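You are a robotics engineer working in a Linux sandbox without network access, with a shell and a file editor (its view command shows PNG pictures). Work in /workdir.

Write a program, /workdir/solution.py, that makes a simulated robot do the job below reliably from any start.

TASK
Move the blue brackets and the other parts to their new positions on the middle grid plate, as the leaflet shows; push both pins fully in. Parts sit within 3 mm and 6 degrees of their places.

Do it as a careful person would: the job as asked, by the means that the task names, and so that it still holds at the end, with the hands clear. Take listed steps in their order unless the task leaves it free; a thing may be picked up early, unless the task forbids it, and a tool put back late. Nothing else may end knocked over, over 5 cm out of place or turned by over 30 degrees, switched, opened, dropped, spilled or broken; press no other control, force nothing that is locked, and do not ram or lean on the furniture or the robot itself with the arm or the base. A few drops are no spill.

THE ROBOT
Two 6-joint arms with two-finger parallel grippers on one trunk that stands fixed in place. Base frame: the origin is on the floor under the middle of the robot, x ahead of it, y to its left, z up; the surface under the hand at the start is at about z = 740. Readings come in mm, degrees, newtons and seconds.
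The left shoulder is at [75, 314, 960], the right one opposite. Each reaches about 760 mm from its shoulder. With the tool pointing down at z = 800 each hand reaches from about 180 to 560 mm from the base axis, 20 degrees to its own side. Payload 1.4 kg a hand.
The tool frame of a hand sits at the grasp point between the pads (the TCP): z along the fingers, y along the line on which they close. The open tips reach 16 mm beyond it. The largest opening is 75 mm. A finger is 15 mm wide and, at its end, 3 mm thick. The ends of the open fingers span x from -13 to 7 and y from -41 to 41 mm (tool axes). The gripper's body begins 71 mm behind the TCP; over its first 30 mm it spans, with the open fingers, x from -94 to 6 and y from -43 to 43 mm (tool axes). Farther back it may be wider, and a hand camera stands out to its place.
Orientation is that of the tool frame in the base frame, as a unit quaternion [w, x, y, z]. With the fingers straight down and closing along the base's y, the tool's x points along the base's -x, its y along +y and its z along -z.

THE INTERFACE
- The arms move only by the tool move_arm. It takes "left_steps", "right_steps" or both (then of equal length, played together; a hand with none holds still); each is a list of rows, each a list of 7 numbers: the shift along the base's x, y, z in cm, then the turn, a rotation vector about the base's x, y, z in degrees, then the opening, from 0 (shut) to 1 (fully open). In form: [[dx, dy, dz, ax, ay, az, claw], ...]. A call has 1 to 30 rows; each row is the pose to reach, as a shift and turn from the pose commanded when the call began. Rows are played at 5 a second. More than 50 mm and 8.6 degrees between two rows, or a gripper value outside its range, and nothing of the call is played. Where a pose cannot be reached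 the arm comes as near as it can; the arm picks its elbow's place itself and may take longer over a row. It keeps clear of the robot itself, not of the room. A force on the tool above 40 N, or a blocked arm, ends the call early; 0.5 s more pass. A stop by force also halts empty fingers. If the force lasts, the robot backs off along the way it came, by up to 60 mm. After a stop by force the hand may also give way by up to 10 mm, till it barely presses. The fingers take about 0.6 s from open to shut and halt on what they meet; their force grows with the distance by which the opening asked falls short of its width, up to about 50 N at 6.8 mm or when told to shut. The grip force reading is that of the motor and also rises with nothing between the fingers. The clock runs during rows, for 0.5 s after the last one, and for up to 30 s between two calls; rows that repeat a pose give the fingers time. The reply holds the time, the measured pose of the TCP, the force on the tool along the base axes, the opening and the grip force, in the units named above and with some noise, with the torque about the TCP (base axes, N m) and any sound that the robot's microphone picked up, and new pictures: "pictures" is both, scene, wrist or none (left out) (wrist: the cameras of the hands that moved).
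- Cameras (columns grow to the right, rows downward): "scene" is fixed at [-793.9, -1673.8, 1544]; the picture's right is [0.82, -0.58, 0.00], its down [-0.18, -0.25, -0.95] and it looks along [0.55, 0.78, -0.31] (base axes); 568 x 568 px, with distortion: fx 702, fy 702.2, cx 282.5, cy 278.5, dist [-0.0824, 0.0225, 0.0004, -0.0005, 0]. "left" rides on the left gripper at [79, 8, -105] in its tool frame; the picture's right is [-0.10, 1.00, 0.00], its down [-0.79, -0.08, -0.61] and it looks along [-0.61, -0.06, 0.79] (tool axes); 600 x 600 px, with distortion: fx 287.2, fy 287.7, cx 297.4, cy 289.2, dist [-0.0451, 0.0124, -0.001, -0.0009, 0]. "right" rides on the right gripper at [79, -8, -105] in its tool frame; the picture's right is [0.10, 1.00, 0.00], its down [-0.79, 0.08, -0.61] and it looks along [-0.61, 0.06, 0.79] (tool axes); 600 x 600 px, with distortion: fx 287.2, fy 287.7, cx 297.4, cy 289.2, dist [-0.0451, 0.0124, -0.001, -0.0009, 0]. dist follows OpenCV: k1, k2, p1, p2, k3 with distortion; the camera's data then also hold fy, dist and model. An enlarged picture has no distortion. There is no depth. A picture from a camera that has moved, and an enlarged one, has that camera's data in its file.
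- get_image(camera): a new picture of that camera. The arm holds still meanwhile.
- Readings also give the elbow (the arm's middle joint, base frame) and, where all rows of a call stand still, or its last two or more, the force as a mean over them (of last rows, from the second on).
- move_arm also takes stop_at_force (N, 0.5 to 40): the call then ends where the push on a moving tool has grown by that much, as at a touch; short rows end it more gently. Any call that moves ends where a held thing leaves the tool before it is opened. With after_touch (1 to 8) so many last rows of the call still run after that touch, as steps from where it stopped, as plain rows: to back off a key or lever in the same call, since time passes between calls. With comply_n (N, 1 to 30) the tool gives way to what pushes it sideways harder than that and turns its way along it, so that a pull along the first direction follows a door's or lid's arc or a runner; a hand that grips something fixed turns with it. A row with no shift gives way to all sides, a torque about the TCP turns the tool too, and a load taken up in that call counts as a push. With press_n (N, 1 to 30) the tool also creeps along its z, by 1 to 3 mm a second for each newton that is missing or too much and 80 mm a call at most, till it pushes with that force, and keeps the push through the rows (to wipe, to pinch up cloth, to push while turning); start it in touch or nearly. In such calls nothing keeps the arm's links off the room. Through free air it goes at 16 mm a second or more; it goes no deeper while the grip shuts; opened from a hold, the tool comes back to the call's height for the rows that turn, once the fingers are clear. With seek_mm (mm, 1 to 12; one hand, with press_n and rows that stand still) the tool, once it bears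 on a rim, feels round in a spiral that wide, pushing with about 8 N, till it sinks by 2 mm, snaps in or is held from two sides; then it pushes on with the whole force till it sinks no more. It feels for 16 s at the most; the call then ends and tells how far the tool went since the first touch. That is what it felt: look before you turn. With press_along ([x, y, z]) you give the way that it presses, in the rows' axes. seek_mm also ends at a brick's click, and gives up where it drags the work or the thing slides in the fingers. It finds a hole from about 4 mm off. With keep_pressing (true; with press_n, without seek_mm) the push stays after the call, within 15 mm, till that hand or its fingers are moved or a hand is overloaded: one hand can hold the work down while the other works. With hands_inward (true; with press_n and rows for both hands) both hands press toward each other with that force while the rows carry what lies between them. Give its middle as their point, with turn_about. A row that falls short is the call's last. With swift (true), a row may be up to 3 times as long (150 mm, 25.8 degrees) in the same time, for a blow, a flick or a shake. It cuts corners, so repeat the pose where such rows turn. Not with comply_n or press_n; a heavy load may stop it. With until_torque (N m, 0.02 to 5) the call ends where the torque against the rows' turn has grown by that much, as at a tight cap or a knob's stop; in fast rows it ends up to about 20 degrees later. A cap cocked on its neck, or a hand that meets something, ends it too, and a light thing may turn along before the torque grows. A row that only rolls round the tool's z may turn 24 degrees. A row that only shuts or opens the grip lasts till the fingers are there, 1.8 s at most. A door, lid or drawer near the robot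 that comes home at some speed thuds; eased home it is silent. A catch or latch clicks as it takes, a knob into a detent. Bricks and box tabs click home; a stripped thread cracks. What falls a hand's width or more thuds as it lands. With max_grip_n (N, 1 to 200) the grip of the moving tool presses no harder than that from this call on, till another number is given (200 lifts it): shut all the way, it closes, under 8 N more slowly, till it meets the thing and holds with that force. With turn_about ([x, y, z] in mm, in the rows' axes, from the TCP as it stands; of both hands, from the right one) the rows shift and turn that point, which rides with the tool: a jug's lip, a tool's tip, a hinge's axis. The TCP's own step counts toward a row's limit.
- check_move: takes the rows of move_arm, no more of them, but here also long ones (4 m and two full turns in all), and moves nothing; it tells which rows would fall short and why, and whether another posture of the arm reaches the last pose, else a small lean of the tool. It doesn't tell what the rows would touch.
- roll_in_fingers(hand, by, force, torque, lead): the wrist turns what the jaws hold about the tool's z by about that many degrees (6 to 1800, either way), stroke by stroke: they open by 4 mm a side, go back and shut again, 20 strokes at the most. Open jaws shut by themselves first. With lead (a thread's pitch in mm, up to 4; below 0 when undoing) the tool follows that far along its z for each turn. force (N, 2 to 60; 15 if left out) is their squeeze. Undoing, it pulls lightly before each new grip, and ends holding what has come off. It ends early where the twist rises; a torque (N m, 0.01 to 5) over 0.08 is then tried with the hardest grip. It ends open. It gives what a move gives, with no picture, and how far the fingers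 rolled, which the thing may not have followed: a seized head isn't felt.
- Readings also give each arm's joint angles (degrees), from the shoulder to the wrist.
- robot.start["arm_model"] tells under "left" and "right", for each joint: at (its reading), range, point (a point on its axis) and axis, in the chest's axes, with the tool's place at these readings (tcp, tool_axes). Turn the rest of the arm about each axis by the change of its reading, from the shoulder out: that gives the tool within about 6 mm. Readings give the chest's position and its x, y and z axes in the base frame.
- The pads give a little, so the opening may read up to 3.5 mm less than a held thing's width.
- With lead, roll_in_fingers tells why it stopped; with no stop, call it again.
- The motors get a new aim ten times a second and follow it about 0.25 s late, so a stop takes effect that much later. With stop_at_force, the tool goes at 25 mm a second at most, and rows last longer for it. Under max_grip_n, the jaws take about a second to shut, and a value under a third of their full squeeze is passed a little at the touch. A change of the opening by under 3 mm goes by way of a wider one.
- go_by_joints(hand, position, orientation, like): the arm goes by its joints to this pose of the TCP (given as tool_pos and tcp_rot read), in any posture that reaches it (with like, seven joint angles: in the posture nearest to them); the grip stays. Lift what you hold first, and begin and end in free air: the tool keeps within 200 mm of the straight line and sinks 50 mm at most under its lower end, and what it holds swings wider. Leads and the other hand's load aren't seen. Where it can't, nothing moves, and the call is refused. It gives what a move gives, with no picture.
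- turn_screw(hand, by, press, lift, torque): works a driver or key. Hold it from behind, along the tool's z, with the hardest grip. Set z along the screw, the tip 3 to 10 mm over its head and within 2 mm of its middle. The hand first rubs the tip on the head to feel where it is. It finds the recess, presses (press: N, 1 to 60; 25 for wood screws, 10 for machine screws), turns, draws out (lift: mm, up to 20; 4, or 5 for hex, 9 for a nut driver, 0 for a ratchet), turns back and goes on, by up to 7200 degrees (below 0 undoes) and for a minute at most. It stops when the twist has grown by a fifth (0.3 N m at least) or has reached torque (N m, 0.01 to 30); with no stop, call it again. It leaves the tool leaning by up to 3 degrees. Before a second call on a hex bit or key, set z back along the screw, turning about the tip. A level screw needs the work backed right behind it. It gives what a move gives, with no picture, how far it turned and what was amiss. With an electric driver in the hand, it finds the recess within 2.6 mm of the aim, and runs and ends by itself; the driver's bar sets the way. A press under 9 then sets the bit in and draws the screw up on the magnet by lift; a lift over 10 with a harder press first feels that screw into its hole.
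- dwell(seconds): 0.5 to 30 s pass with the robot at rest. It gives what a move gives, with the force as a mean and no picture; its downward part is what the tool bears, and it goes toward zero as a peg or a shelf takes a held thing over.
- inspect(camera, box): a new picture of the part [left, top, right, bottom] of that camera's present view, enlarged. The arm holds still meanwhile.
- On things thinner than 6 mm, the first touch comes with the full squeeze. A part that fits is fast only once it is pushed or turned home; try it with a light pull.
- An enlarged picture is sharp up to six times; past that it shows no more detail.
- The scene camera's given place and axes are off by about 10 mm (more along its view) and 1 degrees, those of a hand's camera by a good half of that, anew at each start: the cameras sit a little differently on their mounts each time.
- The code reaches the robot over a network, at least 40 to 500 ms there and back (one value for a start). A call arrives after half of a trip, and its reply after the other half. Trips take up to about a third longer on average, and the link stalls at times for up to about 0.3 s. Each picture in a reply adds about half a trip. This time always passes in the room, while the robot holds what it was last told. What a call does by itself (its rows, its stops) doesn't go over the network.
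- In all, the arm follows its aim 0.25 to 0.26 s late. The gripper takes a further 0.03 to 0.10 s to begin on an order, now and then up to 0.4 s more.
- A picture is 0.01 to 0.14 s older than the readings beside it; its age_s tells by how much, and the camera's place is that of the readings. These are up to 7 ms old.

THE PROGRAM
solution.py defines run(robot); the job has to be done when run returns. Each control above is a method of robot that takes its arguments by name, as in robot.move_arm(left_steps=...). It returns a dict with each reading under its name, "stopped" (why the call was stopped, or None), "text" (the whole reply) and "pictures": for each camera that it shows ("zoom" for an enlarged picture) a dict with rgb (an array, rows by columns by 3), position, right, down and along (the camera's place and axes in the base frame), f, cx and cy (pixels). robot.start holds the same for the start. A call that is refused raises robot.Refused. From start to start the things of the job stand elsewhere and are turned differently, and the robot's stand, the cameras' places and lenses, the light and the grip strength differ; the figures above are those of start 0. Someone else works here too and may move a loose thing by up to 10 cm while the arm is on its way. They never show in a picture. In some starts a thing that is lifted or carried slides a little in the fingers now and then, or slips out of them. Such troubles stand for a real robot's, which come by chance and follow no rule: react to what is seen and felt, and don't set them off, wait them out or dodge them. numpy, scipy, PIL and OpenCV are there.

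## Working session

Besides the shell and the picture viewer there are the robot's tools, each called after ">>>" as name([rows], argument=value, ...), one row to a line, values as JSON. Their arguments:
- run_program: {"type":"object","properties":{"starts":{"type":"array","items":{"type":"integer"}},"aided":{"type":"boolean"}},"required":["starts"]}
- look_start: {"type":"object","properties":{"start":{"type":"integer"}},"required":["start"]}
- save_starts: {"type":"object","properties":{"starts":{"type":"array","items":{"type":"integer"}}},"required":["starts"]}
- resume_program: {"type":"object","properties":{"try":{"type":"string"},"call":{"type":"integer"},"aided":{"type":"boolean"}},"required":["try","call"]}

Start 0 reads:
t: 0.0
left_tool_pos: [230.0, 498.2, 960.3]
left_tcp_rot: [-0.002, -0.002, 1.0, 0.004]
left_contact_force: [0.8, 0.2, -0.3]
left_ft_torque: [0.01, 0.02, 0.01]
left_gripper_width: 75.0
left_finger_force: 0.0
left_joint angles: [-42.6, 4.3, 0.0, 104.7, 70.8, 90.5, -42.3]
left_elbow: [88.8, 328.0, 1224.8]
right_tool_pos: [285.5, -424.1, 1006.8]
right_tcp_rot: [-0.002, 0.002, 1.0, -0.004]
right_contact_force: [0.6, -0.2, 0.7]
right_ft_torque: [-0.01, 0.02, -0.01]
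right_gripper_width: 74.8
right_finger_force: 0.1
right_joint angles: [-24.4, 5.6, 0.0, 92.7, 81.7, 90.5, -24.2]
right_elbow: [101.0, -322.1, 1224.9]
chest position: [-0.1, 0.0, 959.9]
chest axes: [[1.0, -0.0004, 0.0], [0.0004, 1.0, 0.0], [0.0, 0.0, 1.0]]
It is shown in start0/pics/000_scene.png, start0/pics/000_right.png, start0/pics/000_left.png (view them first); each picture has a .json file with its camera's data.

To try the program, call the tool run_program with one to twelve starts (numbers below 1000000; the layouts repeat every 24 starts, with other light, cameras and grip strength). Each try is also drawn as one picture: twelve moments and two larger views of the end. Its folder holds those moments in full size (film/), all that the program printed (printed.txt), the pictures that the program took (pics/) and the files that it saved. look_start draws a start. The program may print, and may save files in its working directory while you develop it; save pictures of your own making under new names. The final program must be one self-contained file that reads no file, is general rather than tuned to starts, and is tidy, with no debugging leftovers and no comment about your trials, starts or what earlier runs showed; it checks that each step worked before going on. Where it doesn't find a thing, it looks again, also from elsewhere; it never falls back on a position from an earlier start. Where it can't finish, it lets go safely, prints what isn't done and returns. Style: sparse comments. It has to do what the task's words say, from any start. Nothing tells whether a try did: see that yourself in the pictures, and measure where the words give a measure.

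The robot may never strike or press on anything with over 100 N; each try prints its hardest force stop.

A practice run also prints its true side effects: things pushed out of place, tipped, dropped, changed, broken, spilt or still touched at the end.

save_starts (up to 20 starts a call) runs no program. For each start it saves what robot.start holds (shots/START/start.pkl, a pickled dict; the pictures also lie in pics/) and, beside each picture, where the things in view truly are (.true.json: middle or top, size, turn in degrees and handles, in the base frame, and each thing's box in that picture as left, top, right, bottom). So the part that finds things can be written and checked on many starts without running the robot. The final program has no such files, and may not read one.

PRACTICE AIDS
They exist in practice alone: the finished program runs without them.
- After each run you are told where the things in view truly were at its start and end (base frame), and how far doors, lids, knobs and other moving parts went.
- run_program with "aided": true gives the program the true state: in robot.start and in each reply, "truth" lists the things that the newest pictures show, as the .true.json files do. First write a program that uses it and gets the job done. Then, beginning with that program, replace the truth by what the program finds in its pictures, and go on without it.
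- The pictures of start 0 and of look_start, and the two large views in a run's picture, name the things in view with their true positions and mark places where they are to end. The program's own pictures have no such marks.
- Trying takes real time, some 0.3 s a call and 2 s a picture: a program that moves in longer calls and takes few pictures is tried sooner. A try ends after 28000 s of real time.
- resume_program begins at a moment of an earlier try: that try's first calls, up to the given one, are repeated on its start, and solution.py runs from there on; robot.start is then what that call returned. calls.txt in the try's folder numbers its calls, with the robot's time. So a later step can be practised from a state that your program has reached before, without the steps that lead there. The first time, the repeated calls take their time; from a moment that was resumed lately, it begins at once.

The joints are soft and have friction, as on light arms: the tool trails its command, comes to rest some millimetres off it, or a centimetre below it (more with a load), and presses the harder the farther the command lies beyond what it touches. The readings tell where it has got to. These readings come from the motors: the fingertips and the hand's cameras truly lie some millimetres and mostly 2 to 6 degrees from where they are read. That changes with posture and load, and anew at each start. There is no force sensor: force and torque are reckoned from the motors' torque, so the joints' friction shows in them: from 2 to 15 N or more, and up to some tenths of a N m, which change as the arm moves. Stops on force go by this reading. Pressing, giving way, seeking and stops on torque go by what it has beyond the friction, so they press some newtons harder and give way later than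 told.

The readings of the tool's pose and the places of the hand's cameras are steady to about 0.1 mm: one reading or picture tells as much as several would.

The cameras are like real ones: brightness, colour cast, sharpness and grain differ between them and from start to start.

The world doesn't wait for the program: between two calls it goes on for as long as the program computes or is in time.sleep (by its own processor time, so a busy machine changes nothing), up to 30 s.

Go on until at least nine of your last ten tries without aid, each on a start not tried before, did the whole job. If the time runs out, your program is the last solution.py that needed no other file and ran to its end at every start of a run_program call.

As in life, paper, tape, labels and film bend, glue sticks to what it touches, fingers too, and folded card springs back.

```bash
cd /workdir; ls -laR . | head -50; cat start0/pics/*.json; nproc; free -g; python3 -c "import cv2, scipy, numpy; print(cv2.__version__, scipy.__version__, numpy.__version__)"
```

```text
.:
total 16
drwxr-xr-x  4 agent agent 4096 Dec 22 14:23 .
drwxr-xr-x 22 root  root  4096 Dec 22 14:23 ..
drwxr-xr-x  2 agent agent 4096 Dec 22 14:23 pics
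drwxr-xr-x  3 agent agent 4096 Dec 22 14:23 start0

./pics:
total 8
drwxr-xr-x 2 agent agent 4096 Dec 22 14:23 .
drwxr-xr-x 4 agent agent 4096 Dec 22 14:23 ..

./start0:
total 12
drwxr-xr-x 3 agent agent 4096 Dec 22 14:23 .
drwxr-xr-x 4 agent agent 4096 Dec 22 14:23 ..
drwxr-xr-x 2 agent agent 4096 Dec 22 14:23 pics

./start0/pics:
total 1196
drwxr-xr-x 2 agent agent   4096 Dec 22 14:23 .
drwxr-xr-x 3 agent agent   4096 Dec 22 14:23 ..
-rw-r--r-- 1 agent agent    276 Jan  1  1970 000_left.json
-rw-r--r-- 1 agent agent 396204 Jan  1  1970 000_left.png
-rw-r--r-- 1 agent agent    277 Jan  1  1970 000_right.json
-rw-r--r-- 1 agent agent 390976 Jan  1  1970 000_right.png
-rw-r--r-- 1 agent agent    278 Jan  1  1970 000_scene.json
-rw-r--r-- 1 agent agent 410848 Jan  1  1970 000_scene.png
{"position": [151.8, 504.7, 1065.2], "right": [0.0933, 0.9956, 0.0095], "down": [0.7894, -0.0797, 0.6088], "along": [0.6068, -0.0492, -0.7933], "f": 287.2, "cx": 297.4, "cy": 289.2, "fy": 287.7, "dist": [-0.0451, 0.0124, -0.001, -0.0009, 0], "model": "radial", "age_s": 0.073}{"position": [206.1, -430.9, 1111.9], "right": [-0.0938, 0.9956, -0.0073], "down": [0.7894, 0.0788, 0.6089], "along": [0.6067, 0.0514, -0.7933], "f": 287.2, "cx": 297.4, "cy": 289.2, "fy": 287.7, "dist": [-0.0451, 0.0124, -0.001, -0.0009, 0], "model": "radial", "age_s": 0.089}{"position": [-793.9, -1673.8, 1544.0], "right": [0.8161, -0.5779, 0.0], "down": [-0.1791, -0.2529, -0.9508], "along": [0.5495, 0.7759, -0.3099], "f": 702.0, "cx": 282.5, "cy": 278.5, "fy": 702.2, "dist": [-0.0824, 0.0225, 0.0004, -0.0005, 0], "model": "radial", "age_s": 0.094}2
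               total        used        free      shared  buff/cache   available
Mem:               3           0           3           0           0           3
Swap:              0           0           0
4.12.0 1.16.1 2.3.5
```

View /workdir/start0/pics/000_scene.png

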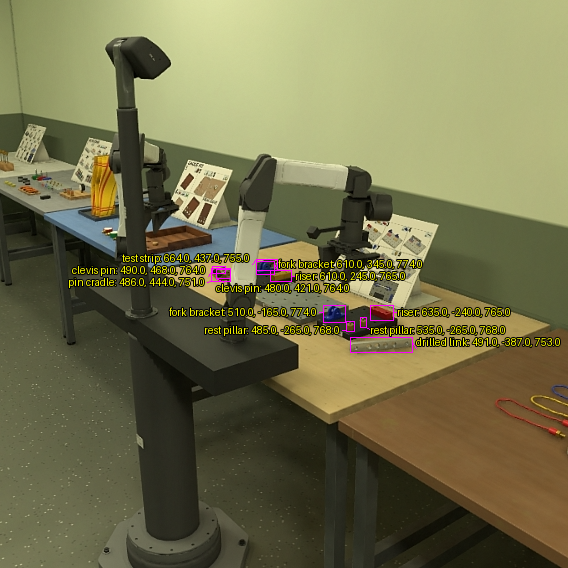

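View /workdir/start0/pics/000_right.png

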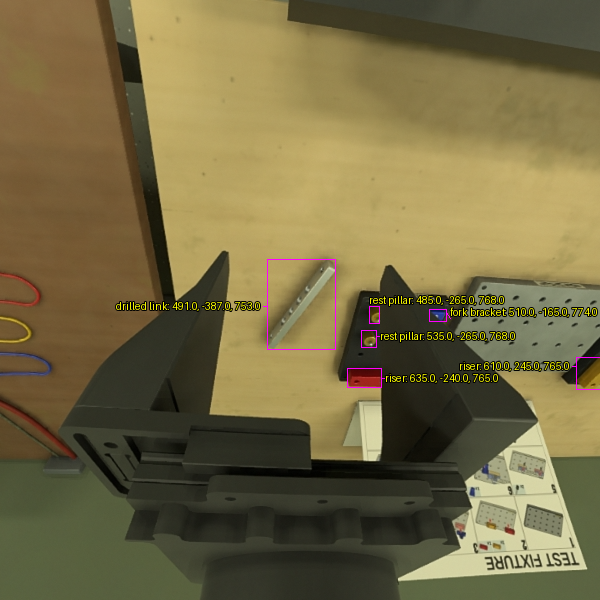

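View /workdir/start0/pics/000_left.png

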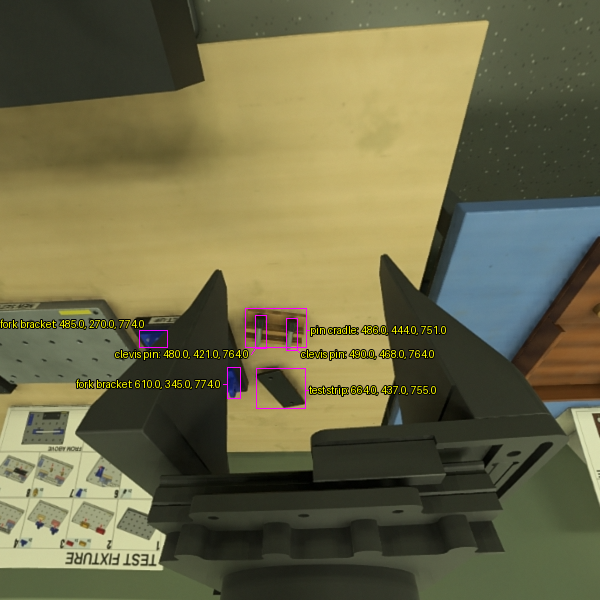

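>>> save_starts(starts=[0,1,2,3,4,5,6,7,8,9,10,11])

```text
shots/0: start.pkl, pics/000_scene.true.json, pics/000_right.true.json, pics/000_left.true.json
shots/1: start.pkl, pics/000_scene.true.json, pics/000_right.true.json, pics/000_left.true.json
shots/2: start.pkl, pics/000_scene.true.json, pics/000_right.true.json, pics/000_left.true.json
shots/3: start.pkl, pics/000_scene.true.json, pics/000_right.true.json, pics/000_left.true.json
shots/4: start.pkl, pics/000_scene.true.json, pics/000_right.true.json, pics/000_left.true.json
shots/5: start.pkl, pics/000_scene.true.json, pics/000_right.true.json, pics/000_left.true.json
shots/6: start.pkl, pics/000_scene.true.json, pics/000_right.true.json, pics/000_left.true.json
shots/7: start.pkl, pics/000_scene.true.json, pics/000_right.true.json, pics/000_left.true.json
shots/8: start.pkl, pics/000_scene.true.json, pics/000_right.true.json, pics/000_left.true.json
shots/9: start.pkl, pics/000_scene.true.json, pics/000_right.true.json, pics/000_left.true.json
shots/10: start.pkl, pics/000_scene.true.json, pics/000_right.true.json, pics/000_left.true.json
shots/11: start.pkl, pics/000_scene.true.json, pics/000_right.true.json, pics/000_left.true.json
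```

>>> look_start(start=1)

```text
t: 0.0
left_tool_pos: [235.3, 493.4, 960.0]
left_tcp_rot: [-0.001, -0.002, 1.0, 0.003]
left_contact_force: [0.1, -0.5, 1.1]
left_ft_torque: [0.02, 0.0, 0.04]
left_gripper_width: 75.0
left_finger_force: 0.0
left_joint angles: [-41.3, 4.4, 0.0, 104.6, 70.8, 90.4, -41.0]
left_elbow: [93.3, 327.3, 1223.8]
right_tool_pos: [282.7, -429.6, 958.8]
right_tcp_rot: [0.0, 0.003, 1.0, -0.005]
right_contact_force: [0.6, 0.3, 0.7]
right_ft_torque: [-0.01, 0.02, 0.02]
right_gripper_width: 74.8
right_finger_force: 0.1
right_joint angles: [-25.6, 5.3, 0.0, 103.8, 70.6, 90.6, -25.3]
right_elbow: [98.6, -319.5, 1225.3]
chest position: [0.1, -0.1, 960.1]
chest axes: [[1.0, -0.0004, 0.0], [0.0004, 1.0, 0.0], [0.0, 0.0, 1.0]]
pictures: runs/002_start1/pics/000_scene.png, runs/002_start1/pics/000_right.png, runs/002_start1/pics/000_left.png
```

```bash
cd /workdir; ls shots/0 shots/0/pics; cat shots/0/pics/000_scene.true.json; echo; cat shots/0/pics/000_left.true.json; echo; cat shots/0/pics/000_right.true.json; python3 -c "
import pickle
d=pickle.load(open('shots/0/start.pkl','rb'))
for k,v in d.items():
    if k=='pictures':
        for c,p in v.items(): print(c,{a:(b if a!='rgb' else b.shape) for a,b in p.items()})
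    else: print(k,v)
"
```

```text
shots/0:
pics
start.pkl

shots/0/pics:
000_left.json
000_left.png
000_left.true.json
000_right.json
000_right.png
000_right.true.json
000_scene.json
000_scene.png
000_scene.true.json
{"time_s": 0.0, "things": [{"name": "fork bracket", "centre": [485.0, 270.0, 774.0], "size": [70.0, 28.0, 47.0], "yaw": -90.0, "tilt": 0, "foot_top_z": [750.0, 797.0]}, {"name": "fork bracket", "centre": [510.0, -165.0, 774.0], "size": [70.0, 28.0, 47.0], "yaw": 0.0, "tilt": 0, "foot_top_z": [750.0, 797.0], "box": [323, 305, 345, 322]}, {"name": "fork bracket", "centre": [610.0, 345.0, 774.0], "size": [70.0, 28.0, 47.0], "yaw": 0.0, "tilt": 0, "foot_top_z": [750.0, 797.0], "box": [256, 261, 274, 274]}, {"name": "riser", "centre": [635.0, -240.0, 765.0], "size": [74.0, 28.0, 30.0], "yaw": -90.0, "tilt": 0, "foot_top_z": [750.0, 780.0], "box": [370, 305, 393, 320]}, {"name": "riser", "centre": [610.0, 245.0, 765.0], "size": [74.0, 28.0, 30.0], "yaw": 0.0, "tilt": 0, "foot_top_z": [750.0, 780.0], "box": [270, 270, 291, 281]}, {"name": "rest pillar", "centre": [485.0, -265.0, 768.0], "size": [20.0, 20.0, 37.0], "yaw": -90.0, "tilt": 0, "foot_top_z": [750.0, 787.0], "box": [346, 321, 354, 331]}, {"name": "rest pillar", "centre": [535.0, -265.0, 768.0], "size": [20.0, 20.0, 37.0], "yaw": -90.0, "tilt": 0, "foot_top_z": [750.0, 787.0], "box": [360, 317, 366, 327]}, {"name": "test strip", "centre": [664.0, 437.0, 755.0], "size": [130.0, 50.0, 6.0], "yaw": 19.0, "tilt": 0, "foot_top_z": [752.0, 758.0], "box": [256, 259, 277, 270]}, {"name": "drilled link", "centre": [491.0, -387.0, 753.0], "size": [180.0, 12.0, 26.0], "yaw": -26.0, "tilt": 0, "foot_top_z": [740.0, 766.0], "box": [350, 337, 412, 352]}, {"name": "clevis pin", "centre": [490.0, 468.0, 764.0], "size":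 [16.0, 16.0, 54.0], "yaw": -102.0, "tilt": 107, "foot_top_z": [748.0, 779.0], "box": [212, 266, 225, 273]}, {"name": "clevis pin", "centre": [480.0, 421.0, 764.0], "size": [16.0, 16.0, 54.0], "yaw": -102.0, "tilt": 107, "foot_top_z": [748.0, 779.0], "box": [216, 269, 230, 278]}, {"name": "pin cradle", "centre": [486.0, 444.0, 751.0], "size": [90.0, 56.0, 23.0], "yaw": -102.0, "tilt": 0, "foot_top_z": [740.0, 763.0], "box": [211, 268, 230, 281]}]}
{"time_s": 0.0, "things": [{"name": "fork bracket", "centre": [485.0, 270.0, 774.0], "size": [70.0, 28.0, 47.0], "yaw": -90.0, "tilt": 0, "foot_top_z": [750.0, 797.0], "box": [139, 330, 167, 347]}, {"name": "fork bracket", "centre": [510.0, -165.0, 774.0], "size": [70.0, 28.0, 47.0], "yaw": 0.0, "tilt": 0, "foot_top_z": [750.0, 797.0]}, {"name": "fork bracket", "centre": [610.0, 345.0, 774.0], "size": [70.0, 28.0, 47.0], "yaw": 0.0, "tilt": 0, "foot_top_z": [750.0, 797.0], "box": [227, 367, 240, 398]}, {"name": "riser", "centre": [635.0, -240.0, 765.0], "size": [74.0, 28.0, 30.0], "yaw": -90.0, "tilt": 0, "foot_top_z": [750.0, 780.0]}, {"name": "riser", "centre": [610.0, 245.0, 765.0], "size": [74.0, 28.0, 30.0], "yaw": 0.0, "tilt": 0, "foot_top_z": [750.0, 780.0]}, {"name": "rest pillar", "centre": [485.0, -265.0, 768.0], "size": [20.0, 20.0, 37.0], "yaw": -90.0, "tilt": 0, "foot_top_z": [750.0, 787.0]}, {"name": "rest pillar", "centre": [535.0, -265.0, 768.0], "size": [20.0, 20.0, 37.0], "yaw": -90.0, "tilt": 0, "foot_top_z": [750.0, 787.0]}, {"name": "test strip", "centre": [664.0, 437.0, 755.0], "size": [130.0, 50.0, 6.0], "yaw": 19.0, "tilt": 0, "foot_top_z": [752.0, 758.0], "box": [256, 368, 305, 408]}, {"name": "drilled link", "centre": [491.0, -387.0, 753.0], "size": [180.0, 12.0, 26.0], "yaw": -26.0, "tilt": 0, "foot_top_z":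 [740.0, 766.0]}, {"name": "clevis pin", "centre": [490.0, 468.0, 764.0], "size": [16.0, 16.0, 54.0], "yaw": -102.0, "tilt": 107, "foot_top_z": [748.0, 779.0], "box": [286, 318, 297, 350]}, {"name": "clevis pin", "centre": [480.0, 421.0, 764.0], "size": [16.0, 16.0, 54.0], "yaw": -102.0, "tilt": 107, "foot_top_z": [748.0, 779.0], "box": [255, 315, 266, 348]}, {"name": "pin cradle", "centre": [486.0, 444.0, 751.0], "size": [90.0, 56.0, 23.0], "yaw": -102.0, "tilt": 0, "foot_top_z": [740.0, 763.0], "box": [245, 308, 306, 347]}]}
{"time_s": 0.0, "things": [{"name": "fork bracket", "centre": [485.0, 270.0, 774.0], "size": [70.0, 28.0, 47.0], "yaw": -90.0, "tilt": 0, "foot_top_z": [750.0, 797.0]}, {"name": "fork bracket", "centre": [510.0, -165.0, 774.0], "size": [70.0, 28.0, 47.0], "yaw": 0.0, "tilt": 0, "foot_top_z": [750.0, 797.0], "box": [429, 309, 446, 321]}, {"name": "fork bracket", "centre": [610.0, 345.0, 774.0], "size": [70.0, 28.0, 47.0], "yaw": 0.0, "tilt": 0, "foot_top_z": [750.0, 797.0]}, {"name": "riser", "centre": [635.0, -240.0, 765.0], "size": [74.0, 28.0, 30.0], "yaw": -90.0, "tilt": 0, "foot_top_z": [750.0, 780.0], "box": [347, 368, 381, 387]}, {"name": "riser", "centre": [610.0, 245.0, 765.0], "size": [74.0, 28.0, 30.0], "yaw": 0.0, "tilt": 0, "foot_top_z": [750.0, 780.0], "box": [576, 357, 612, 389]}, {"name": "rest pillar", "centre": [485.0, -265.0, 768.0], "size": [20.0, 20.0, 37.0], "yaw": -90.0, "tilt": 0, "foot_top_z": [750.0, 787.0], "box": [369, 306, 379, 323]}, {"name": "rest pillar", "centre": [535.0, -265.0, 768.0], "size": [20.0, 20.0, 37.0], "yaw": -90.0, "tilt": 0, "foot_top_z": [750.0, 787.0], "box": [361, 330, 376, 347]}, {"name": "test strip", "centre": [664.0, 437.0, 755.0], "size": [130.0, 50.0, 6.0], "yaw": 19.0, "tilt": 0, "foot_top_z":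 [752.0, 758.0]}, {"name": "drilled link", "centre": [491.0, -387.0, 753.0], "size": [180.0, 12.0, 26.0], "yaw": -26.0, "tilt": 0, "foot_top_z": [740.0, 766.0], "box": [267, 259, 335, 349]}, {"name": "clevis pin", "centre": [490.0, 468.0, 764.0], "size": [16.0, 16.0, 54.0], "yaw": -102.0, "tilt": 107, "foot_top_z": [748.0, 779.0]}, {"name": "clevis pin", "centre": [480.0, 421.0, 764.0], "size": [16.0, 16.0, 54.0], "yaw": -102.0, "tilt": 107, "foot_top_z": [748.0, 779.0]}, {"name": "pin cradle", "centre": [486.0, 444.0, 751.0], "size": [90.0, 56.0, 23.0], "yaw": -102.0, "tilt": 0, "foot_top_z": [740.0, 763.0]}]}stopped None
text t: 0.0
left_tool_pos: [230.0, 498.2, 960.3]
left_tcp_rot: [-0.002, -0.002, 1.0, 0.004]
left_contact_force: [0.8, 0.2, -0.3]
left_ft_torque: [0.01, 0.02, 0.01]
left_gripper_width: 75.0
left_finger_force: 0.0
left_joint angles: [-42.6, 4.3, 0.0, 104.7, 70.8, 90.5, -42.3]
left_elbow: [88.8, 328.0, 1224.8]
right_tool_pos: [285.5, -424.1, 1006.8]
right_tcp_rot: [-0.002, 0.002, 1.0, -0.004]
right_contact_force: [0.6, -0.2, 0.7]
right_ft_torque: [-0.01, 0.02, -0.01]
right_gripper_width: 74.8
right_finger_force: 0.1
right_joint angles: [-24.4, 5.6, 0.0, 92.7, 81.7, 90.5, -24.2]
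right_elbow: [101.0, -322.1, 1224.9]
chest position: [-0.1, 0.0, 959.9]
chest axes: [[1.0, -0.0004, 0.0], [0.0004, 1.0, 0.0], [0.0, 0.0, 1.0]]
t 0.0
left_tool_pos [230.0, 498.2, 960.3]
left_tcp_rot [-0.002, -0.002, 1.0, 0.004]
left_contact_force [0.8, 0.2, -0.3]
left_ft_torque [0.01, 0.02, 0.01]
left_gripper_width 75.0
left_finger_force 0.0
left_joint angles [-42.6, 4.3, 0.0, 104.7, 70.8, 90.5, -42.3]
left_elbow [88.8, 328.0, 1224.8]
right_tool_pos [285.5, -424.1, 1006.8]
right_tcp_rot [-0.002, 0.002, 1.0, -0.004]
right_contact_force [0.6, -0.2, 0.7]
right_ft_torque [-0.01, 0.02, -0.01]
right_gripper_width 74.8
right_finger_force 0.1
right_joint angles [-24.4, 5.6, 0.0, 92.7, 81.7, 90.5, -24.2]
right_elbow [101.0, -322.1, 1224.9]
chest position [-0.1, 0.0, 959.9]
chest axes [[1.0, -0.0004, 0.0], [0.0004, 1.0, 0.0], [0.0, 0.0, 1.0]]
scene {'position': array([ -793.9, -1673.8,  1544. ]), 'right': array([ 0.8161, -0.5779,  0.    ]), 'down': array([-0.1791, -0.2529, -0.9508]), 'along': array([ 0.5495,  0.7759, -0.3099]), 'f': 702.0, 'cx': 282.5, 'cy': 278.5, 'fy': 702.2, 'dist': array([-0.0824,  0.0225,  0.0004, -0.0005,  0.    ]), 'model': 'radial', 'age_s': 0.094, 'rgb': (568, 568, 3)}
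right {'position': array([ 206.1, -430.9, 1111.9]), 'right': array([-0.0938,  0.9956, -0.0073]), 'down': array([0.7894, 0.0788, 0.6089]), 'along': array([ 0.6067,  0.0514, -0.7933]), 'f': 287.2, 'cx': 297.4, 'cy': 289.2, 'fy': 287.7, 'dist': array([-0.0451,  0.0124, -0.001 , -0.0009,  0.    ]), 'model': 'radial', 'age_s': 0.089, 'rgb': (600, 600, 3)}
left {'position': array([ 151.8,  504.7, 1065.2]), 'right': array([0.0933, 0.9956, 0.0095]), 'down': array([ 0.7894, -0.0797,  0.6088]), 'along': array([ 0.6068, -0.0492, -0.7933]), 'f': 287.2, 'cx': 297.4, 'cy': 289.2, 'fy': 287.7, 'dist': array([-0.0451,  0.0124, -0.001 , -0.0009,  0.    ]), 'model': 'radial', 'age_s': 0.073, 'rgb': (600, 600, 3)}
arm_model {'left': {'at': [-42.55, 4.26, 0.0, 104.68, 70.82, 90.53, -42.33], 'range': [[-148.0, 173.0], [-88.0, 118.0], [0.0, 0.0], [2.0, 175.0], [-88.0, 88.0], [2.0, 178.0], [-118.0, 118.0]], 'point': [[60.0, 300.0, -40.9], [74.8, 313.5, 0.0], [74.8, 313.5, 0.0], [89.2, 326.8, 263.3], [274.3, 496.7, 240.5], [303.6, 523.6, 166.7], [274.4, 497.2, 131.2]], 'axis': [[0.0, 0.0, -1.0], [-0.6763, 0.7367, 0.0], [0.0, 0.0, 0.0], [-0.6763, 0.7367, 0.0], [-0.6763, 0.7367, 0.0], [0.7367, 0.6763, 0.0041], [0.0032, -0.0096, 1.0]], 'slides': [False, False, False, False, False, False, False], 'tcp': [229.9, 498.3, 0.3], 'tool_axes': [[-1.0, -0.004, 0.0032], [-0.0039, 0.9999, 0.0096], [-0.0032, 0.0096, -1.0]]}, 'right': {'at': [-24.42, 5.61, 0.0, 92.65, 81.74, 90.51, -24.21], 'range': [[-148.0, 173.0], [-88.0, 118.0], [0.0, 0.0], [2.0, 175.0], [-88.0, 88.0], [2.0, 178.0], [-118.0, 118.0]], 'point': [[60.0, -300.0, -40.9], [78.2, -308.2, 0.0], [78.2, -308.2, 0.0], [101.7, -318.9, 262.7], [330.3, -422.7, 286.9], [366.3, -439.1, 212.9], [330.2, -423.0, 177.6]], 'axis': [[0.0, 0.0, 1.0], [0.4134, 0.9105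, 0.0], [0.0, 0.0, 0.0], [0.4134, 0.9105, 0.0], [0.4134, 0.9105, 0.0], [-0.9105, 0.4134, 0.0], [-0.0037, -0.0081, -1.0]], 'slides': [False, False, False, False, False, False, False], 'tcp': [285.7, -423.9, 46.8], 'tool_axes': [[-1.0, 0.0037, 0.0037], [0.0036, 1.0, -0.0082], [-0.0037, -0.0081, -1.0]]}}
```

View /workdir/runs/002_start1/pics/000_scene.png

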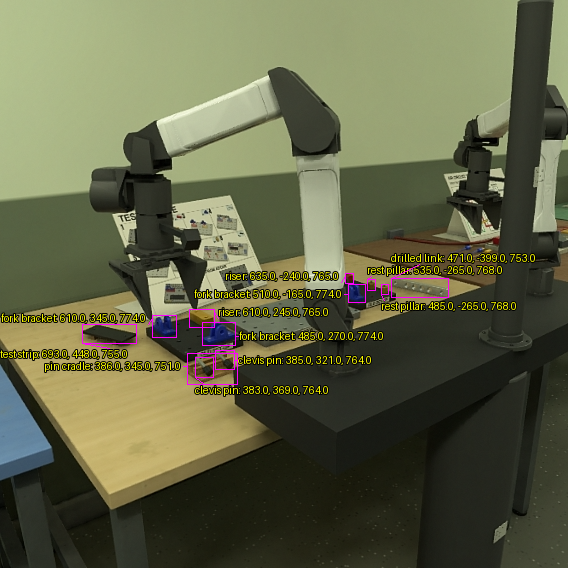

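>>> save_starts(starts=[12,13,14,15,16,17,18,19,20,21,22,23,24,25,48])

```text
shots/12: start.pkl, pics/000_scene.true.json, pics/000_right.true.json, pics/000_left.true.json
shots/13: start.pkl, pics/000_scene.true.json, pics/000_right.true.json, pics/000_left.true.json
shots/14: start.pkl, pics/000_scene.true.json, pics/000_right.true.json, pics/000_left.true.json
shots/15: start.pkl, pics/000_scene.true.json, pics/000_right.true.json, pics/000_left.true.json
shots/16: start.pkl, pics/000_scene.true.json, pics/000_right.true.json, pics/000_left.true.json
shots/17: start.pkl, pics/000_scene.true.json, pics/000_right.true.json, pics/000_left.true.json
shots/18: start.pkl, pics/000_scene.true.json, pics/000_right.true.json, pics/000_left.true.json
shots/19: start.pkl, pics/000_scene.true.json, pics/000_right.true.json, pics/000_left.true.json
shots/20: start.pkl, pics/000_scene.true.json, pics/000_right.true.json, pics/000_left.true.json
shots/21: start.pkl, pics/000_scene.true.json, pics/000_right.true.json, pics/000_left.true.json
shots/22: start.pkl, pics/000_scene.true.json, pics/000_right.true.json, pics/000_left.true.json
shots/23: start.pkl, pics/000_scene.true.json, pics/000_right.true.json, pics/000_left.true.json
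shots/24: start.pkl, pics/000_scene.true.json, pics/000_right.true.json, pics/000_left.true.json
shots/25: start.pkl, pics/000_scene.true.json, pics/000_right.true.json, pics/000_left.true.json
shots/48: start.pkl, pics/000_scene.true.json, pics/000_right.true.json, pics/000_left.true.json
```

```bash
cd /workdir; python3 -c "
import json,pickle,glob
for s in list(range(26))+[48]:
    d=pickle.load(open(f'shots/{s}/start.pkl','rb'))
    T={}
    for c in ['scene','left','right']:
        for t in json.load(open(f'shots/{s}/pics/000_{c}.true.json'))['things']:
            T[(t['name'],tuple(t['centre']))]=t
    print(s,'cam',d['pictures']['scene']['position'],round(d['pictures']['scene']['f']),d['pictures']['left']['f'],d['left_tool_pos'],d['right_tool_pos'])
    print('   ',' | '.join(f\"{k[0].split()[-1]} {int(k[1][0])},{int(k[1][1])},{int(k[1][2])} y{int(t['yaw'])}\" for k,t in T.items()))
"
```

```text
0 cam [ -793.9 -1673.8  1544. ] 702 287.2 [230.0, 498.2, 960.3] [285.5, -424.1, 1006.8]
    bracket 485,270,774 y-90 | bracket 510,-165,774 y0 | bracket 610,345,774 y0 | riser 635,-240,765 y-90 | riser 610,245,765 y0 | pillar 485,-265,768 y-90 | pillar 535,-265,768 y-90 | strip 664,437,755 y19 | link 491,-387,753 y-26 | pin 490,468,764 y-102 | pin 480,421,764 y-102 | cradle 486,444,751 y-102
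1 cam [-519.9  840.9 1236.3] 560 287.2 [235.3, 493.4, 960.0] [282.7, -429.6, 958.8]
    bracket 485,270,774 y-90 | bracket 510,-165,774 y0 | bracket 610,345,774 y0 | riser 635,-240,765 y-90 | riser 610,245,765 y0 | pillar 485,-265,768 y-90 | pillar 535,-265,768 y-90 | strip 693,448,755 y24 | link 471,-399,753 y11 | pin 383,369,764 y-88 | pin 385,321,764 y-88 | cradle 386,345,751 y-88
2 cam [ 511.9 -891.7 1146.3] 644 287.2 [282.7, 570.4, 960.6] [286.0, -422.1, 958.0]
    bracket 485,270,774 y-90 | bracket 510,-165,774 y0 | bracket 610,345,774 y0 | riser 635,-240,765 y-90 | riser 610,245,765 y0 | pillar 485,-265,768 y-90 | pillar 535,-265,768 y-90 | strip 707,442,755 y-32 | link 515,-364,753 y24 | pin 485,476,764 y-86 | pin 488,428,764 y-86 | cradle 488,452,751 y-86
3 cam [ -140.6 -1408.4  1550.5] 702 287.2 [283.3, 570.5, 960.0] [285.0, -421.8, 959.6]
    bracket 485,270,774 y-90 | bracket 510,-165,774 y0 | bracket 610,345,774 y0 | riser 635,-240,765 y-90 | riser 610,245,765 y0 | pillar 485,-265,768 y-90 | pillar 535,-265,768 y-90 | strip 572,494,755 y4 | link 467,-405,753 y-11 | pin 445,495,764 y-77 | pin 455,448,764 y-77 | cradle 451,472,751 y-77 | rest 572,494,746 y4
4 cam [ 362.5 -874.6 1261.2] 559 287.2 [226.8, 498.6, 986.3] [288.8, -422.8, 960.0]
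    bracket 485,270,774 y-90 | bracket 510,-165,774 y0 | bracket 610,345,774 y0 | riser 635,-240,765 y-90 | riser 610,245,765 y0 | pillar 485,-265,768 y-90 | pillar 535,-265,768 y-90 | strip 513,480,755 y-18 | link 476,-362,753 y1 | pin 355,475,764 y-65 | pin 375,432,764 y-65 | cradle 366,454,751 y-65 | rest 513,480,746 y-18
5 cam [  286.2 -1209.7  1438.4] 702 287.2 [227.2, 495.5, 990.9] [287.7, -423.3, 958.8]
    bracket 485,270,774 y-90 | bracket 510,-165,774 y0 | bracket 610,345,774 y0 | riser 635,-240,765 y-90 | riser 610,245,765 y0 | pillar 485,-265,768 y-90 | pillar 535,-265,768 y-90 | strip 653,468,755 y-34 | link 440,-402,753 y-25 | pin 451,505,764 y-104 | pin 439,458,764 y-104 | cradle 446,481,751 y-104
6 cam [ -170.9 -1402.8  1568.8] 702 287.2 [231.0, 492.5, 992.6] [283.8, -425.3, 957.5]
    bracket 485,270,774 y-90 | bracket 510,-165,774 y0 | bracket 610,345,774 y0 | riser 635,-240,765 y-90 | riser 610,245,765 y0 | pillar 485,-265,768 y-90 | pillar 535,-265,768 y-90 | strip 615,448,755 y-26 | link 476,-379,753 y4 | pin 427,407,764 y-100 | pin 419,360,764 y-100 | cradle 424,383,751 y-100
7 cam [ 373.9  942.2 1299.4] 567 287.2 [227.2, 494.4, 1006.2] [285.4, -421.3, 958.9]
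    bracket 485,270,774 y-90 | bracket 510,-165,774 y0 | bracket 610,345,774 y0 | riser 635,-240,765 y-90 | riser 610,245,765 y0 | pillar 485,-265,768 y-90 | pillar 535,-265,768 y-90 | strip 646,465,755 y-8 | link 462,-402,753 y-8 | pin 464,498,764 y-103 | pin 453,451,764 y-103 | cradle 460,474,751 y-103
8 cam [ 209.1  923.4 1105.5] 630 287.2 [332.1, 213.4, 987.5] [284.4, -427.9, 1017.9]
    bracket 485,270,774 y-90 | bracket 510,-165,774 y0 | bracket 610,345,774 y0 | riser 635,-240,765 y-90 | riser 610,245,765 y0 | pillar 485,-265,768 y-90 | pillar 535,-265,768 y-90 | strip 499,451,755 y18 | link 466,-365,753 y28 | pin 387,356,764 y-62 | pin 409,313,764 y-62 | cradle 399,335,751 y-62 | rest 499,451,746 y18
9 cam [ -551.6 -1273.8  1253.7] 702 287.2 [231.1, 497.4, 959.9] [285.2, -426.7, 959.7]
    bracket 485,270,774 y-90 | bracket 510,-165,774 y0 | bracket 610,345,774 y0 | riser 635,-240,765 y-90 | riser 610,245,765 y0 | pillar 485,-265,768 y-90 | pillar 535,-265,768 y-90 | strip 506,466,755 y18 | link 591,-376,753 y21 | pin 344,432,764 y-60 | pin 368,391,764 y-60 | cradle 357,412,751 y-60 | rest 506,466,746 y18
10 cam [  28.4  840.1 1191.7] 513 287.2 [310.5, 245.2, 1017.9] [287.2, -423.9, 1015.3]
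    bracket 485,270,774 y-90 | bracket 510,-165,774 y0 | bracket 610,345,774 y0 | riser 635,-240,765 y-90 | riser 610,245,765 y0 | pillar 485,-265,768 y-90 | pillar 535,-265,768 y-90 | strip 608,460,755 y-12 | link 461,-379,753 y-26 | pin 410,448,764 y-91 | pin 409,400,764 y-91 | cradle 411,424,751 y-91
11 cam [ 323.  1332.2 1174.1] 702 287.2 [229.8, 493.5, 1002.5] [283.5, -423.9, 998.2]
    bracket 485,270,774 y-90 | bracket 510,-165,774 y0 | bracket 610,345,774 y0 | riser 635,-240,765 y-90 | riser 610,245,765 y0 | pillar 485,-265,768 y-90 | pillar 535,-265,768 y-90 | strip 672,468,755 y-9 | link 481,-411,753 y-16 | pin 461,476,764 y-82 | pin 468,429,764 y-82 | cradle 466,453,751 y-82
12 cam [ -172.6 -1052.6  1209.7] 702 287.2 [230.2, 498.2, 960.3] [285.5, -423.8, 996.4]
    bracket 485,270,774 y-90 | bracket 510,-165,774 y0 | bracket 610,345,774 y0 | riser 635,-240,765 y-90 | riser 610,245,765 y0 | pillar 485,-265,768 y-90 | pillar 535,-265,768 y-90 | strip 612,460,755 y-33 | link 489,-381,753 y29 | pin 429,443,764 y-95 | pin 425,395,764 y-95 | cradle 429,419,751 y-95 | rest 612,460,746 y-33
13 cam [  -71.5 -1156.3  1110.6] 702 287.2 [233.6, 491.0, 1000.8] [282.2, -427.9, 1001.5]
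    bracket 485,270,774 y-90 | bracket 510,-165,774 y0 | bracket 610,345,774 y0 | riser 635,-240,765 y-90 | riser 610,245,765 y0 | pillar 485,-265,768 y-90 | pillar 535,-265,768 y-90 | strip 607,446,755 y25 | link 573,-357,753 y11 | pin 388,352,764 y-96 | pin 384,304,764 y-96 | cradle 387,328,751 y-96
14 cam [ 252.4  951.6 1248.3] 549 287.2 [227.9, 499.2, 980.9] [286.8, -420.1, 960.7]
    bracket 485,270,774 y-90 | bracket 510,-165,774 y0 | bracket 610,345,774 y0 | riser 635,-240,765 y-90 | riser 610,245,765 y0 | pillar 485,-265,768 y-90 | pillar 535,-265,768 y-90 | strip 651,467,755 y-20 | link 530,-385,753 y20 | pin 384,489,764 y-121 | pin 360,448,764 y-121 | cradle 373,467,751 y-121
15 cam [ 115.3 -811.  1061.8] 623 287.2 [228.7, 501.4, 1014.4] [318.8, -99.1, 960.7]
    bracket 485,270,774 y-90 | bracket 510,-165,774 y0 | bracket 610,345,774 y0 | riser 635,-240,765 y-90 | riser 610,245,765 y0 | pillar 485,-265,768 y-90 | pillar 535,-265,768 y-90 | strip 676,441,755 y-10 | link 495,-353,753 y-16 | pin 510,484,764 y-100 | pin 502,437,764 y-100 | cradle 508,460,751 y-100
16 cam [ 313.3 -867.6 1129.8] 611 287.2 [227.6, 499.1, 960.5] [286.5, -420.2, 958.8]
    bracket 485,270,774 y-90 | bracket 510,-165,774 y0 | bracket 610,345,774 y0 | riser 635,-240,765 y-90 | riser 610,245,765 y0 | pillar 485,-265,768 y-90 | pillar 535,-265,768 y-90 | strip 637,423,755 y-6 | link 507,-363,753 y-24 | pin 432,493,764 y-64 | pin 453,450,764 y-64 | cradle 444,472,751 y-64
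17 cam [ 137.4 -776.4 1132.8] 584 287.2 [325.2, 226.0, 959.9] [317.7, -104.0, 960.9]
    bracket 485,270,774 y-90 | bracket 510,-165,774 y0 | bracket 610,345,774 y0 | riser 635,-240,765 y-90 | riser 610,245,765 y0 | pillar 485,-265,768 y-90 | pillar 535,-265,768 y-90 | strip 592,480,755 y-26 | link 483,-365,753 y7 | pin 380,397,764 y-106 | pin 367,351,764 y-106 | cradle 375,374,751 y-106 | rest 592,480,746 y-26
18 cam [ -119.8 -1547.2  1181.2] 702 287.2 [282.6, 570.0, 960.5] [284.7, -422.0, 983.1]
    bracket 485,270,774 y-90 | bracket 510,-165,774 y0 | bracket 610,345,774 y0 | riser 635,-240,765 y-90 | riser 610,245,765 y0 | pillar 485,-265,768 y-90 | pillar 535,-265,768 y-90 | strip 645,491,755 y-22 | link 529,-400,753 y1 | pin 390,477,764 y-114 | pin 370,433,764 y-114 | cradle 381,454,751 y-114 | rest 645,491,746 y-22
19 cam [  -33.9 -1092.4  1378.5] 702 287.2 [226.4, 499.9, 959.6] [287.3, -419.3, 957.7]
    bracket 485,270,774 y-90 | bracket 510,-165,774 y0 | bracket 610,345,774 y0 | riser 635,-240,765 y-90 | riser 610,245,765 y0 | pillar 485,-265,768 y-90 | pillar 535,-265,768 y-90 | strip 692,466,755 y-32 | link 518,-356,753 y16 | pin 421,502,764 y-57 | pin 448,462,764 y-57 | cradle 436,483,751 y-57
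20 cam [ 386.3 -931.2 1169.9] 535 287.2 [229.0, 494.2, 1021.2] [286.3, -423.7, 1011.2]
    bracket 485,270,774 y-90 | bracket 510,-165,774 y0 | bracket 610,345,774 y0 | riser 635,-240,765 y-90 | riser 610,245,765 y0 | pillar 485,-265,768 y-90 | pillar 535,-265,768 y-90 | strip 699,455,755 y-28 | link 451,-388,753 y8 | pin 468,464,764 y-64 | pin 490,421,764 y-64 | cradle 480,443,751 y-64
21 cam [-122.2  840.5 1082.1] 433 287.2 [279.6, 571.7, 961.4] [319.2, -101.3, 960.8]
    bracket 485,270,774 y-90 | bracket 510,-165,774 y0 | bracket 610,345,774 y0 | riser 635,-240,765 y-90 | riser 610,245,765 y0 | pillar 485,-265,768 y-90 | pillar 535,-265,768 y-90 | strip 566,505,755 y-13 | link 439,-390,753 y37 | pin 413,493,764 y-117 | pin 391,450,764 y-117 | cradle 403,471,751 y-117 | rest 566,505,746 y-13
22 cam [-137.4  766.9 1078.5] 459 287.2 [227.2, 500.4, 993.7] [288.3, -420.3, 1009.4]
    bracket 485,270,774 y-90 | bracket 510,-165,774 y0 | bracket 610,345,774 y0 | riser 635,-240,765 y-90 | riser 610,245,765 y0 | pillar 485,-265,768 y-90 | pillar 535,-265,768 y-90 | strip 585,444,755 y21 | link 528,-363,753 y22 | pin 417,501,764 y-69 | pin 435,456,764 y-69 | cradle 427,479,751 y-69 | rest 585,444,746 y21
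23 cam [ 315.   935.8 1182.1] 606 287.2 [332.1, 216.2, 960.4] [284.9, -425.1, 979.6]
    bracket 485,270,774 y-90 | bracket 510,-165,774 y0 | bracket 610,345,774 y0 | riser 635,-240,765 y-90 | riser 610,245,765 y0 | pillar 485,-265,768 y-90 | pillar 535,-265,768 y-90 | strip 551,462,755 y-31 | link 573,-390,753 y-32 | pin 394,451,764 y-61 | pin 417,409,764 y-61 | cradle 407,430,751 y-61 | rest 551,462,746 y-31
24 cam [ 167.4  929.  1138.7] 498 287.2 [228.1, 493.9, 1027.5] [283.7, -422.8, 959.9]
    bracket 485,270,774 y-90 | bracket 510,-165,774 y0 | bracket 610,345,774 y0 | riser 635,-240,765 y-90 | riser 610,245,765 y0 | pillar 485,-265,768 y-90 | pillar 535,-265,768 y-90 | strip 664,437,755 y19 | link 491,-387,753 y-26 | pin 490,468,764 y-102 | pin 480,421,764 y-102 | cradle 486,444,751 y-102
25 cam [ 481.8 -896.3 1313.7] 530 287.2 [234.2, 491.7, 959.9] [284.7, -432.5, 959.9]
    bracket 485,270,774 y-90 | bracket 510,-165,774 y0 | bracket 610,345,774 y0 | riser 635,-240,765 y-90 | riser 610,245,765 y0 | pillar 485,-265,768 y-90 | pillar 535,-265,768 y-90 | strip 693,448,755 y24 | link 471,-399,753 y11 | pin 383,369,764 y-88 | pin 385,321,764 y-88 | cradle 386,345,751 y-88
48 cam [ -196.3 -1426.4  1528.2] 702 287.2 [229.6, 499.3, 961.1] [286.3, -426.3, 961.2]
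    bracket 485,270,774 y-90 | bracket 510,-165,774 y0 | bracket 610,345,774 y0 | riser 635,-240,765 y-90 | riser 610,245,765 y0 | pillar 485,-265,768 y-90 | pillar 535,-265,768 y-90 | strip 664,437,755 y19 | link 491,-387,753 y-26 | pin 490,468,764 y-102 | pin 480,421,764 y-102 | cradle 486,444,751 y-102
```

```bash
cd /workdir; cat > solution.py <<'EOF'
import numpy as np, pickle
from scipy.spatial.transform import Rotation as Rot

def quat_R(q): return Rot.from_quat([q[1],q[2],q[3],q[0]]).as_matrix()
DOWN=np.diag([-1.,1,-1])
def Rz(a): return Rot.from_euler('z',a,degrees=True).as_matrix()
def Ry(a): return Rot.from_euler('y',a,degrees=True).as_matrix()

def run(robot):
    st=robot.start
    cmd={h:[np.array(st[h+'_tool_pos']),quat_R(st[h+'_tcp_rot'])] for h in('left','right')}
    def go(h,p,R,claw=1,pics='wrist'):
        p=np.array(p,float)
        d=p-cmd[h][0]; rv=Rot.from_matrix(R@cmd[h][1].T).as_rotvec(degrees=True)
        n=int(max(1,np.ceil(np.linalg.norm(d)/35),np.ceil(np.linalg.norm(rv)/7)))
        rows=[[*(d*k/n/10),*(rv*k/n),claw] for k in range(1,n+1)]
        rows.append(rows[-1])
        r=robot.move_arm(**{h+'_steps':[list(map(float,x)) for x in rows]},pictures=pics)
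        cmd[h]=[p,R]
        print(h,p,'->',r['text'])
        return r
    r=go('right',[400,-200,930],DOWN)
    r=go('right',[450,-200,870],DOWN)
    r=go('right',[450,0,900],DOWN)
    r=go('right',[520,0,930],Ry(-35)@DOWN)
    robot.inspect(camera='right',box=[150,150,450,450])
    r=go('right',[520,0,900],Ry(-55)@DOWN)
    robot.inspect(camera='right',box=[150,100,450,400])
    r=go('right',[400,-350,900],DOWN)
    r=go('left',[420,450,900],DOWN)
    r=go('left',[480,290,900],DOWN)
    robot.inspect(camera='scene',box=[340,200,450,310])
EOF
```

```text
(no output)
```

>>> run_program(starts=[0], aided=true)

```text
start 0: the program ran to its end; ended at 19 s after 11 calls; force stops 0; side effects: none; picture: runs/004_start0/film.png
truly, at the start (base frame, mm): fork bracket middle [485.0, 270.0, 774.0], turned -90.0 degrees; fork bracket middle [510.0, -165.0, 774.0], turned 0.0 degrees; fork bracket middle [610.0, 345.0, 774.0], turned 0.0 degrees; riser middle [635.0, -240.0, 765.0], turned -90.0 degrees; riser middle [610.0, 245.0, 765.0], turned 0.0 degrees; rest pillar middle [485.0, -265.0, 768.0], turned -90.0 degrees; rest pillar middle [535.0, -265.0, 768.0], turned -90.0 degrees; test strip middle [664.0, 437.0, 755.0], turned 19.0 degrees; drilled link middle [491.0, -387.0, 753.0], turned -26.0 degrees; clevis pin middle [490.0, 468.0, 764.0], turned -102.0 degrees; clevis pin middle [480.0, 421.0, 764.0], turned -102.0 degrees; pin cradle middle [486.0, 444.0, 751.0], turned -102.0 degrees
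truly, at the end (base frame, mm): fork bracket middle [485.0, 270.0, 774.0], turned -90.0 degrees; fork bracket middle [510.0, -165.0, 774.0], turned 0.0 degrees; fork bracket middle [610.0, 345.0, 774.0], turned 0.0 degrees; riser middle [635.0, -240.0, 765.0], turned -90.0 degrees; riser middle [610.0, 245.0, 765.0], turned 0.0 degrees; rest pillar middle [485.0, -265.0, 768.0], turned -90.0 degrees; rest pillar middle [535.0, -265.0, 768.0], turned -90.0 degrees; test strip middle [664.0, 437.0, 755.0], turned 19.0 degrees; drilled link middle [491.0, -387.0, 753.0], turned -26.0 degrees; clevis pin middle [490.0, 468.0, 764.0], turned -102.0 degrees; clevis pin middle [480.0, 421.0, 764.0], turned -102.0 degrees; pin cradle middle [486.0, 444.0, 751.0], turned -102.0 degrees
0, 959.9]
chest axes: [[1.0, 0.0, 0.0], [0.0, 1.0, 0.0], [0.0, 0.0, 1.0]]
right [ 400. -350.  900.] -> t: 14.1
left_tool_pos: [230.0, 498.3, 960.4]
left_tcp_rot: [-0.002, -0.002, 1.0, 0.005]
left_contact_force: [-0.7, 0.3, -0.4]
left_ft_torque: [0.02, -0.05, -0.01]
left_gripper_width: 75.0
left_finger_force: 0.1
left_joint angles: [-42.5, 4.3, 0.0, 104.7, 70.8, 90.5, -42.3]
left_elbow: [88.8, 328.0, 1224.8]
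right_tool_pos: [400.7, -393.4, 893.6]
right_tcp_rot: [0.004, 0.003, 1.0, 0.002]
right_contact_force: [-2.6, 1.1, 0.0]
right_ft_torque: [-0.03, 0.02, -0.02]
right_gripper_width: 74.8
right_finger_force: 0.0
right_joint angles: [-13.8, 29.2, 0.0, 87.5, 63.1, 89.7, -13.5]
right_elbow: [204.2, -331.9, 1191.5]
right joints allow a turn about the tool's z of: [140.0, -100.0]
chest position: [-0.1, 0.0, 959.9]
chest axes: [[1.0, 0.0, 0.0], [0.0, 1.0, 0.0], [0.0, 0.0, 1.0]]
left [420. 450. 900.] -> t: 16.4
left_tool_pos: [420.6, 448.1, 898.4]
left_tcp_rot: [0.002, 0.003, 1.0, 0.003]
left_contact_force: [-3.4, -1.8, -0.2]
left_ft_torque: [-0.01, -0.01, -0.04]
left_gripper_width: 75.0
left_finger_force: 0.1
left_joint angles: [-20.0, 37.1, 0.0, 73.9, 68.7, 90.2, -20.3]
left_elbow: [228.0, 361.3, 1171.1]
right_tool_pos: [400.8, -393.6, 893.6]
right_tcp_rot: [0.004, 0.003, 1.0, 0.002]
right_contact_force: [-2.3, 1.2, -0.3]
right_ft_torque: [0.0, 0.0, -0.05]
right_gripper_width: 74.8
right_finger_force: 0.0
right_joint angles: [-13.8, 29.2, 0.0, 87.4, 63.1, 89.7, -13.5]
right_elbow: [204.9, -334.8, 1189.1]
left joints allow a turn about the tool's z of: [100.0, -140.0]
chest position: [-0.1, 0.0, 959.9]
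chest axes: [[1.0, -0.0001, 0.0], [0.0001, 1.0, 0.0], [0.0, 0.0, 1.0]]
left [480. 290. 900.] -> t: 18.5
left_tool_pos: [480.2, 288.0, 901.0]
left_tcp_rot: [0.003, 0.004, 1.0, -0.001]
left_contact_force: [-4.1, 0.5, -0.7]
left_ft_torque: [-0.02, -0.01, -0.01]
left_gripper_width: 75.0
left_finger_force: 0.1
left_joint angles: [1.5, 46.3, 0.0, 57.8, 75.7, 89.9, 1.1]
left_elbow: [272.6, 293.5, 1143.8]
right_tool_pos: [400.9, -393.5, 893.6]
right_tcp_rot: [0.004, 0.003, 1.0, 0.002]
right_contact_force: [-1.9, 1.9, 0.4]
right_ft_torque: [-0.02, -0.04, 0.0]
right_gripper_width: 74.8
right_finger_force: 0.2
right_joint angles: [-13.8, 29.2, 0.0, 87.4, 63.1, 89.7, -13.5]
right_elbow: [204.9, -334.8, 1189.1]
left joints allow a turn about the tool's z of: [120.0, -120.0]
chest position: [-0.1, 0.0, 959.9]
chest axes: [[1.0, -0.0001, 0.0], [0.0001, 1.0, 0.0], [0.0, 0.0, 1.0]]
```

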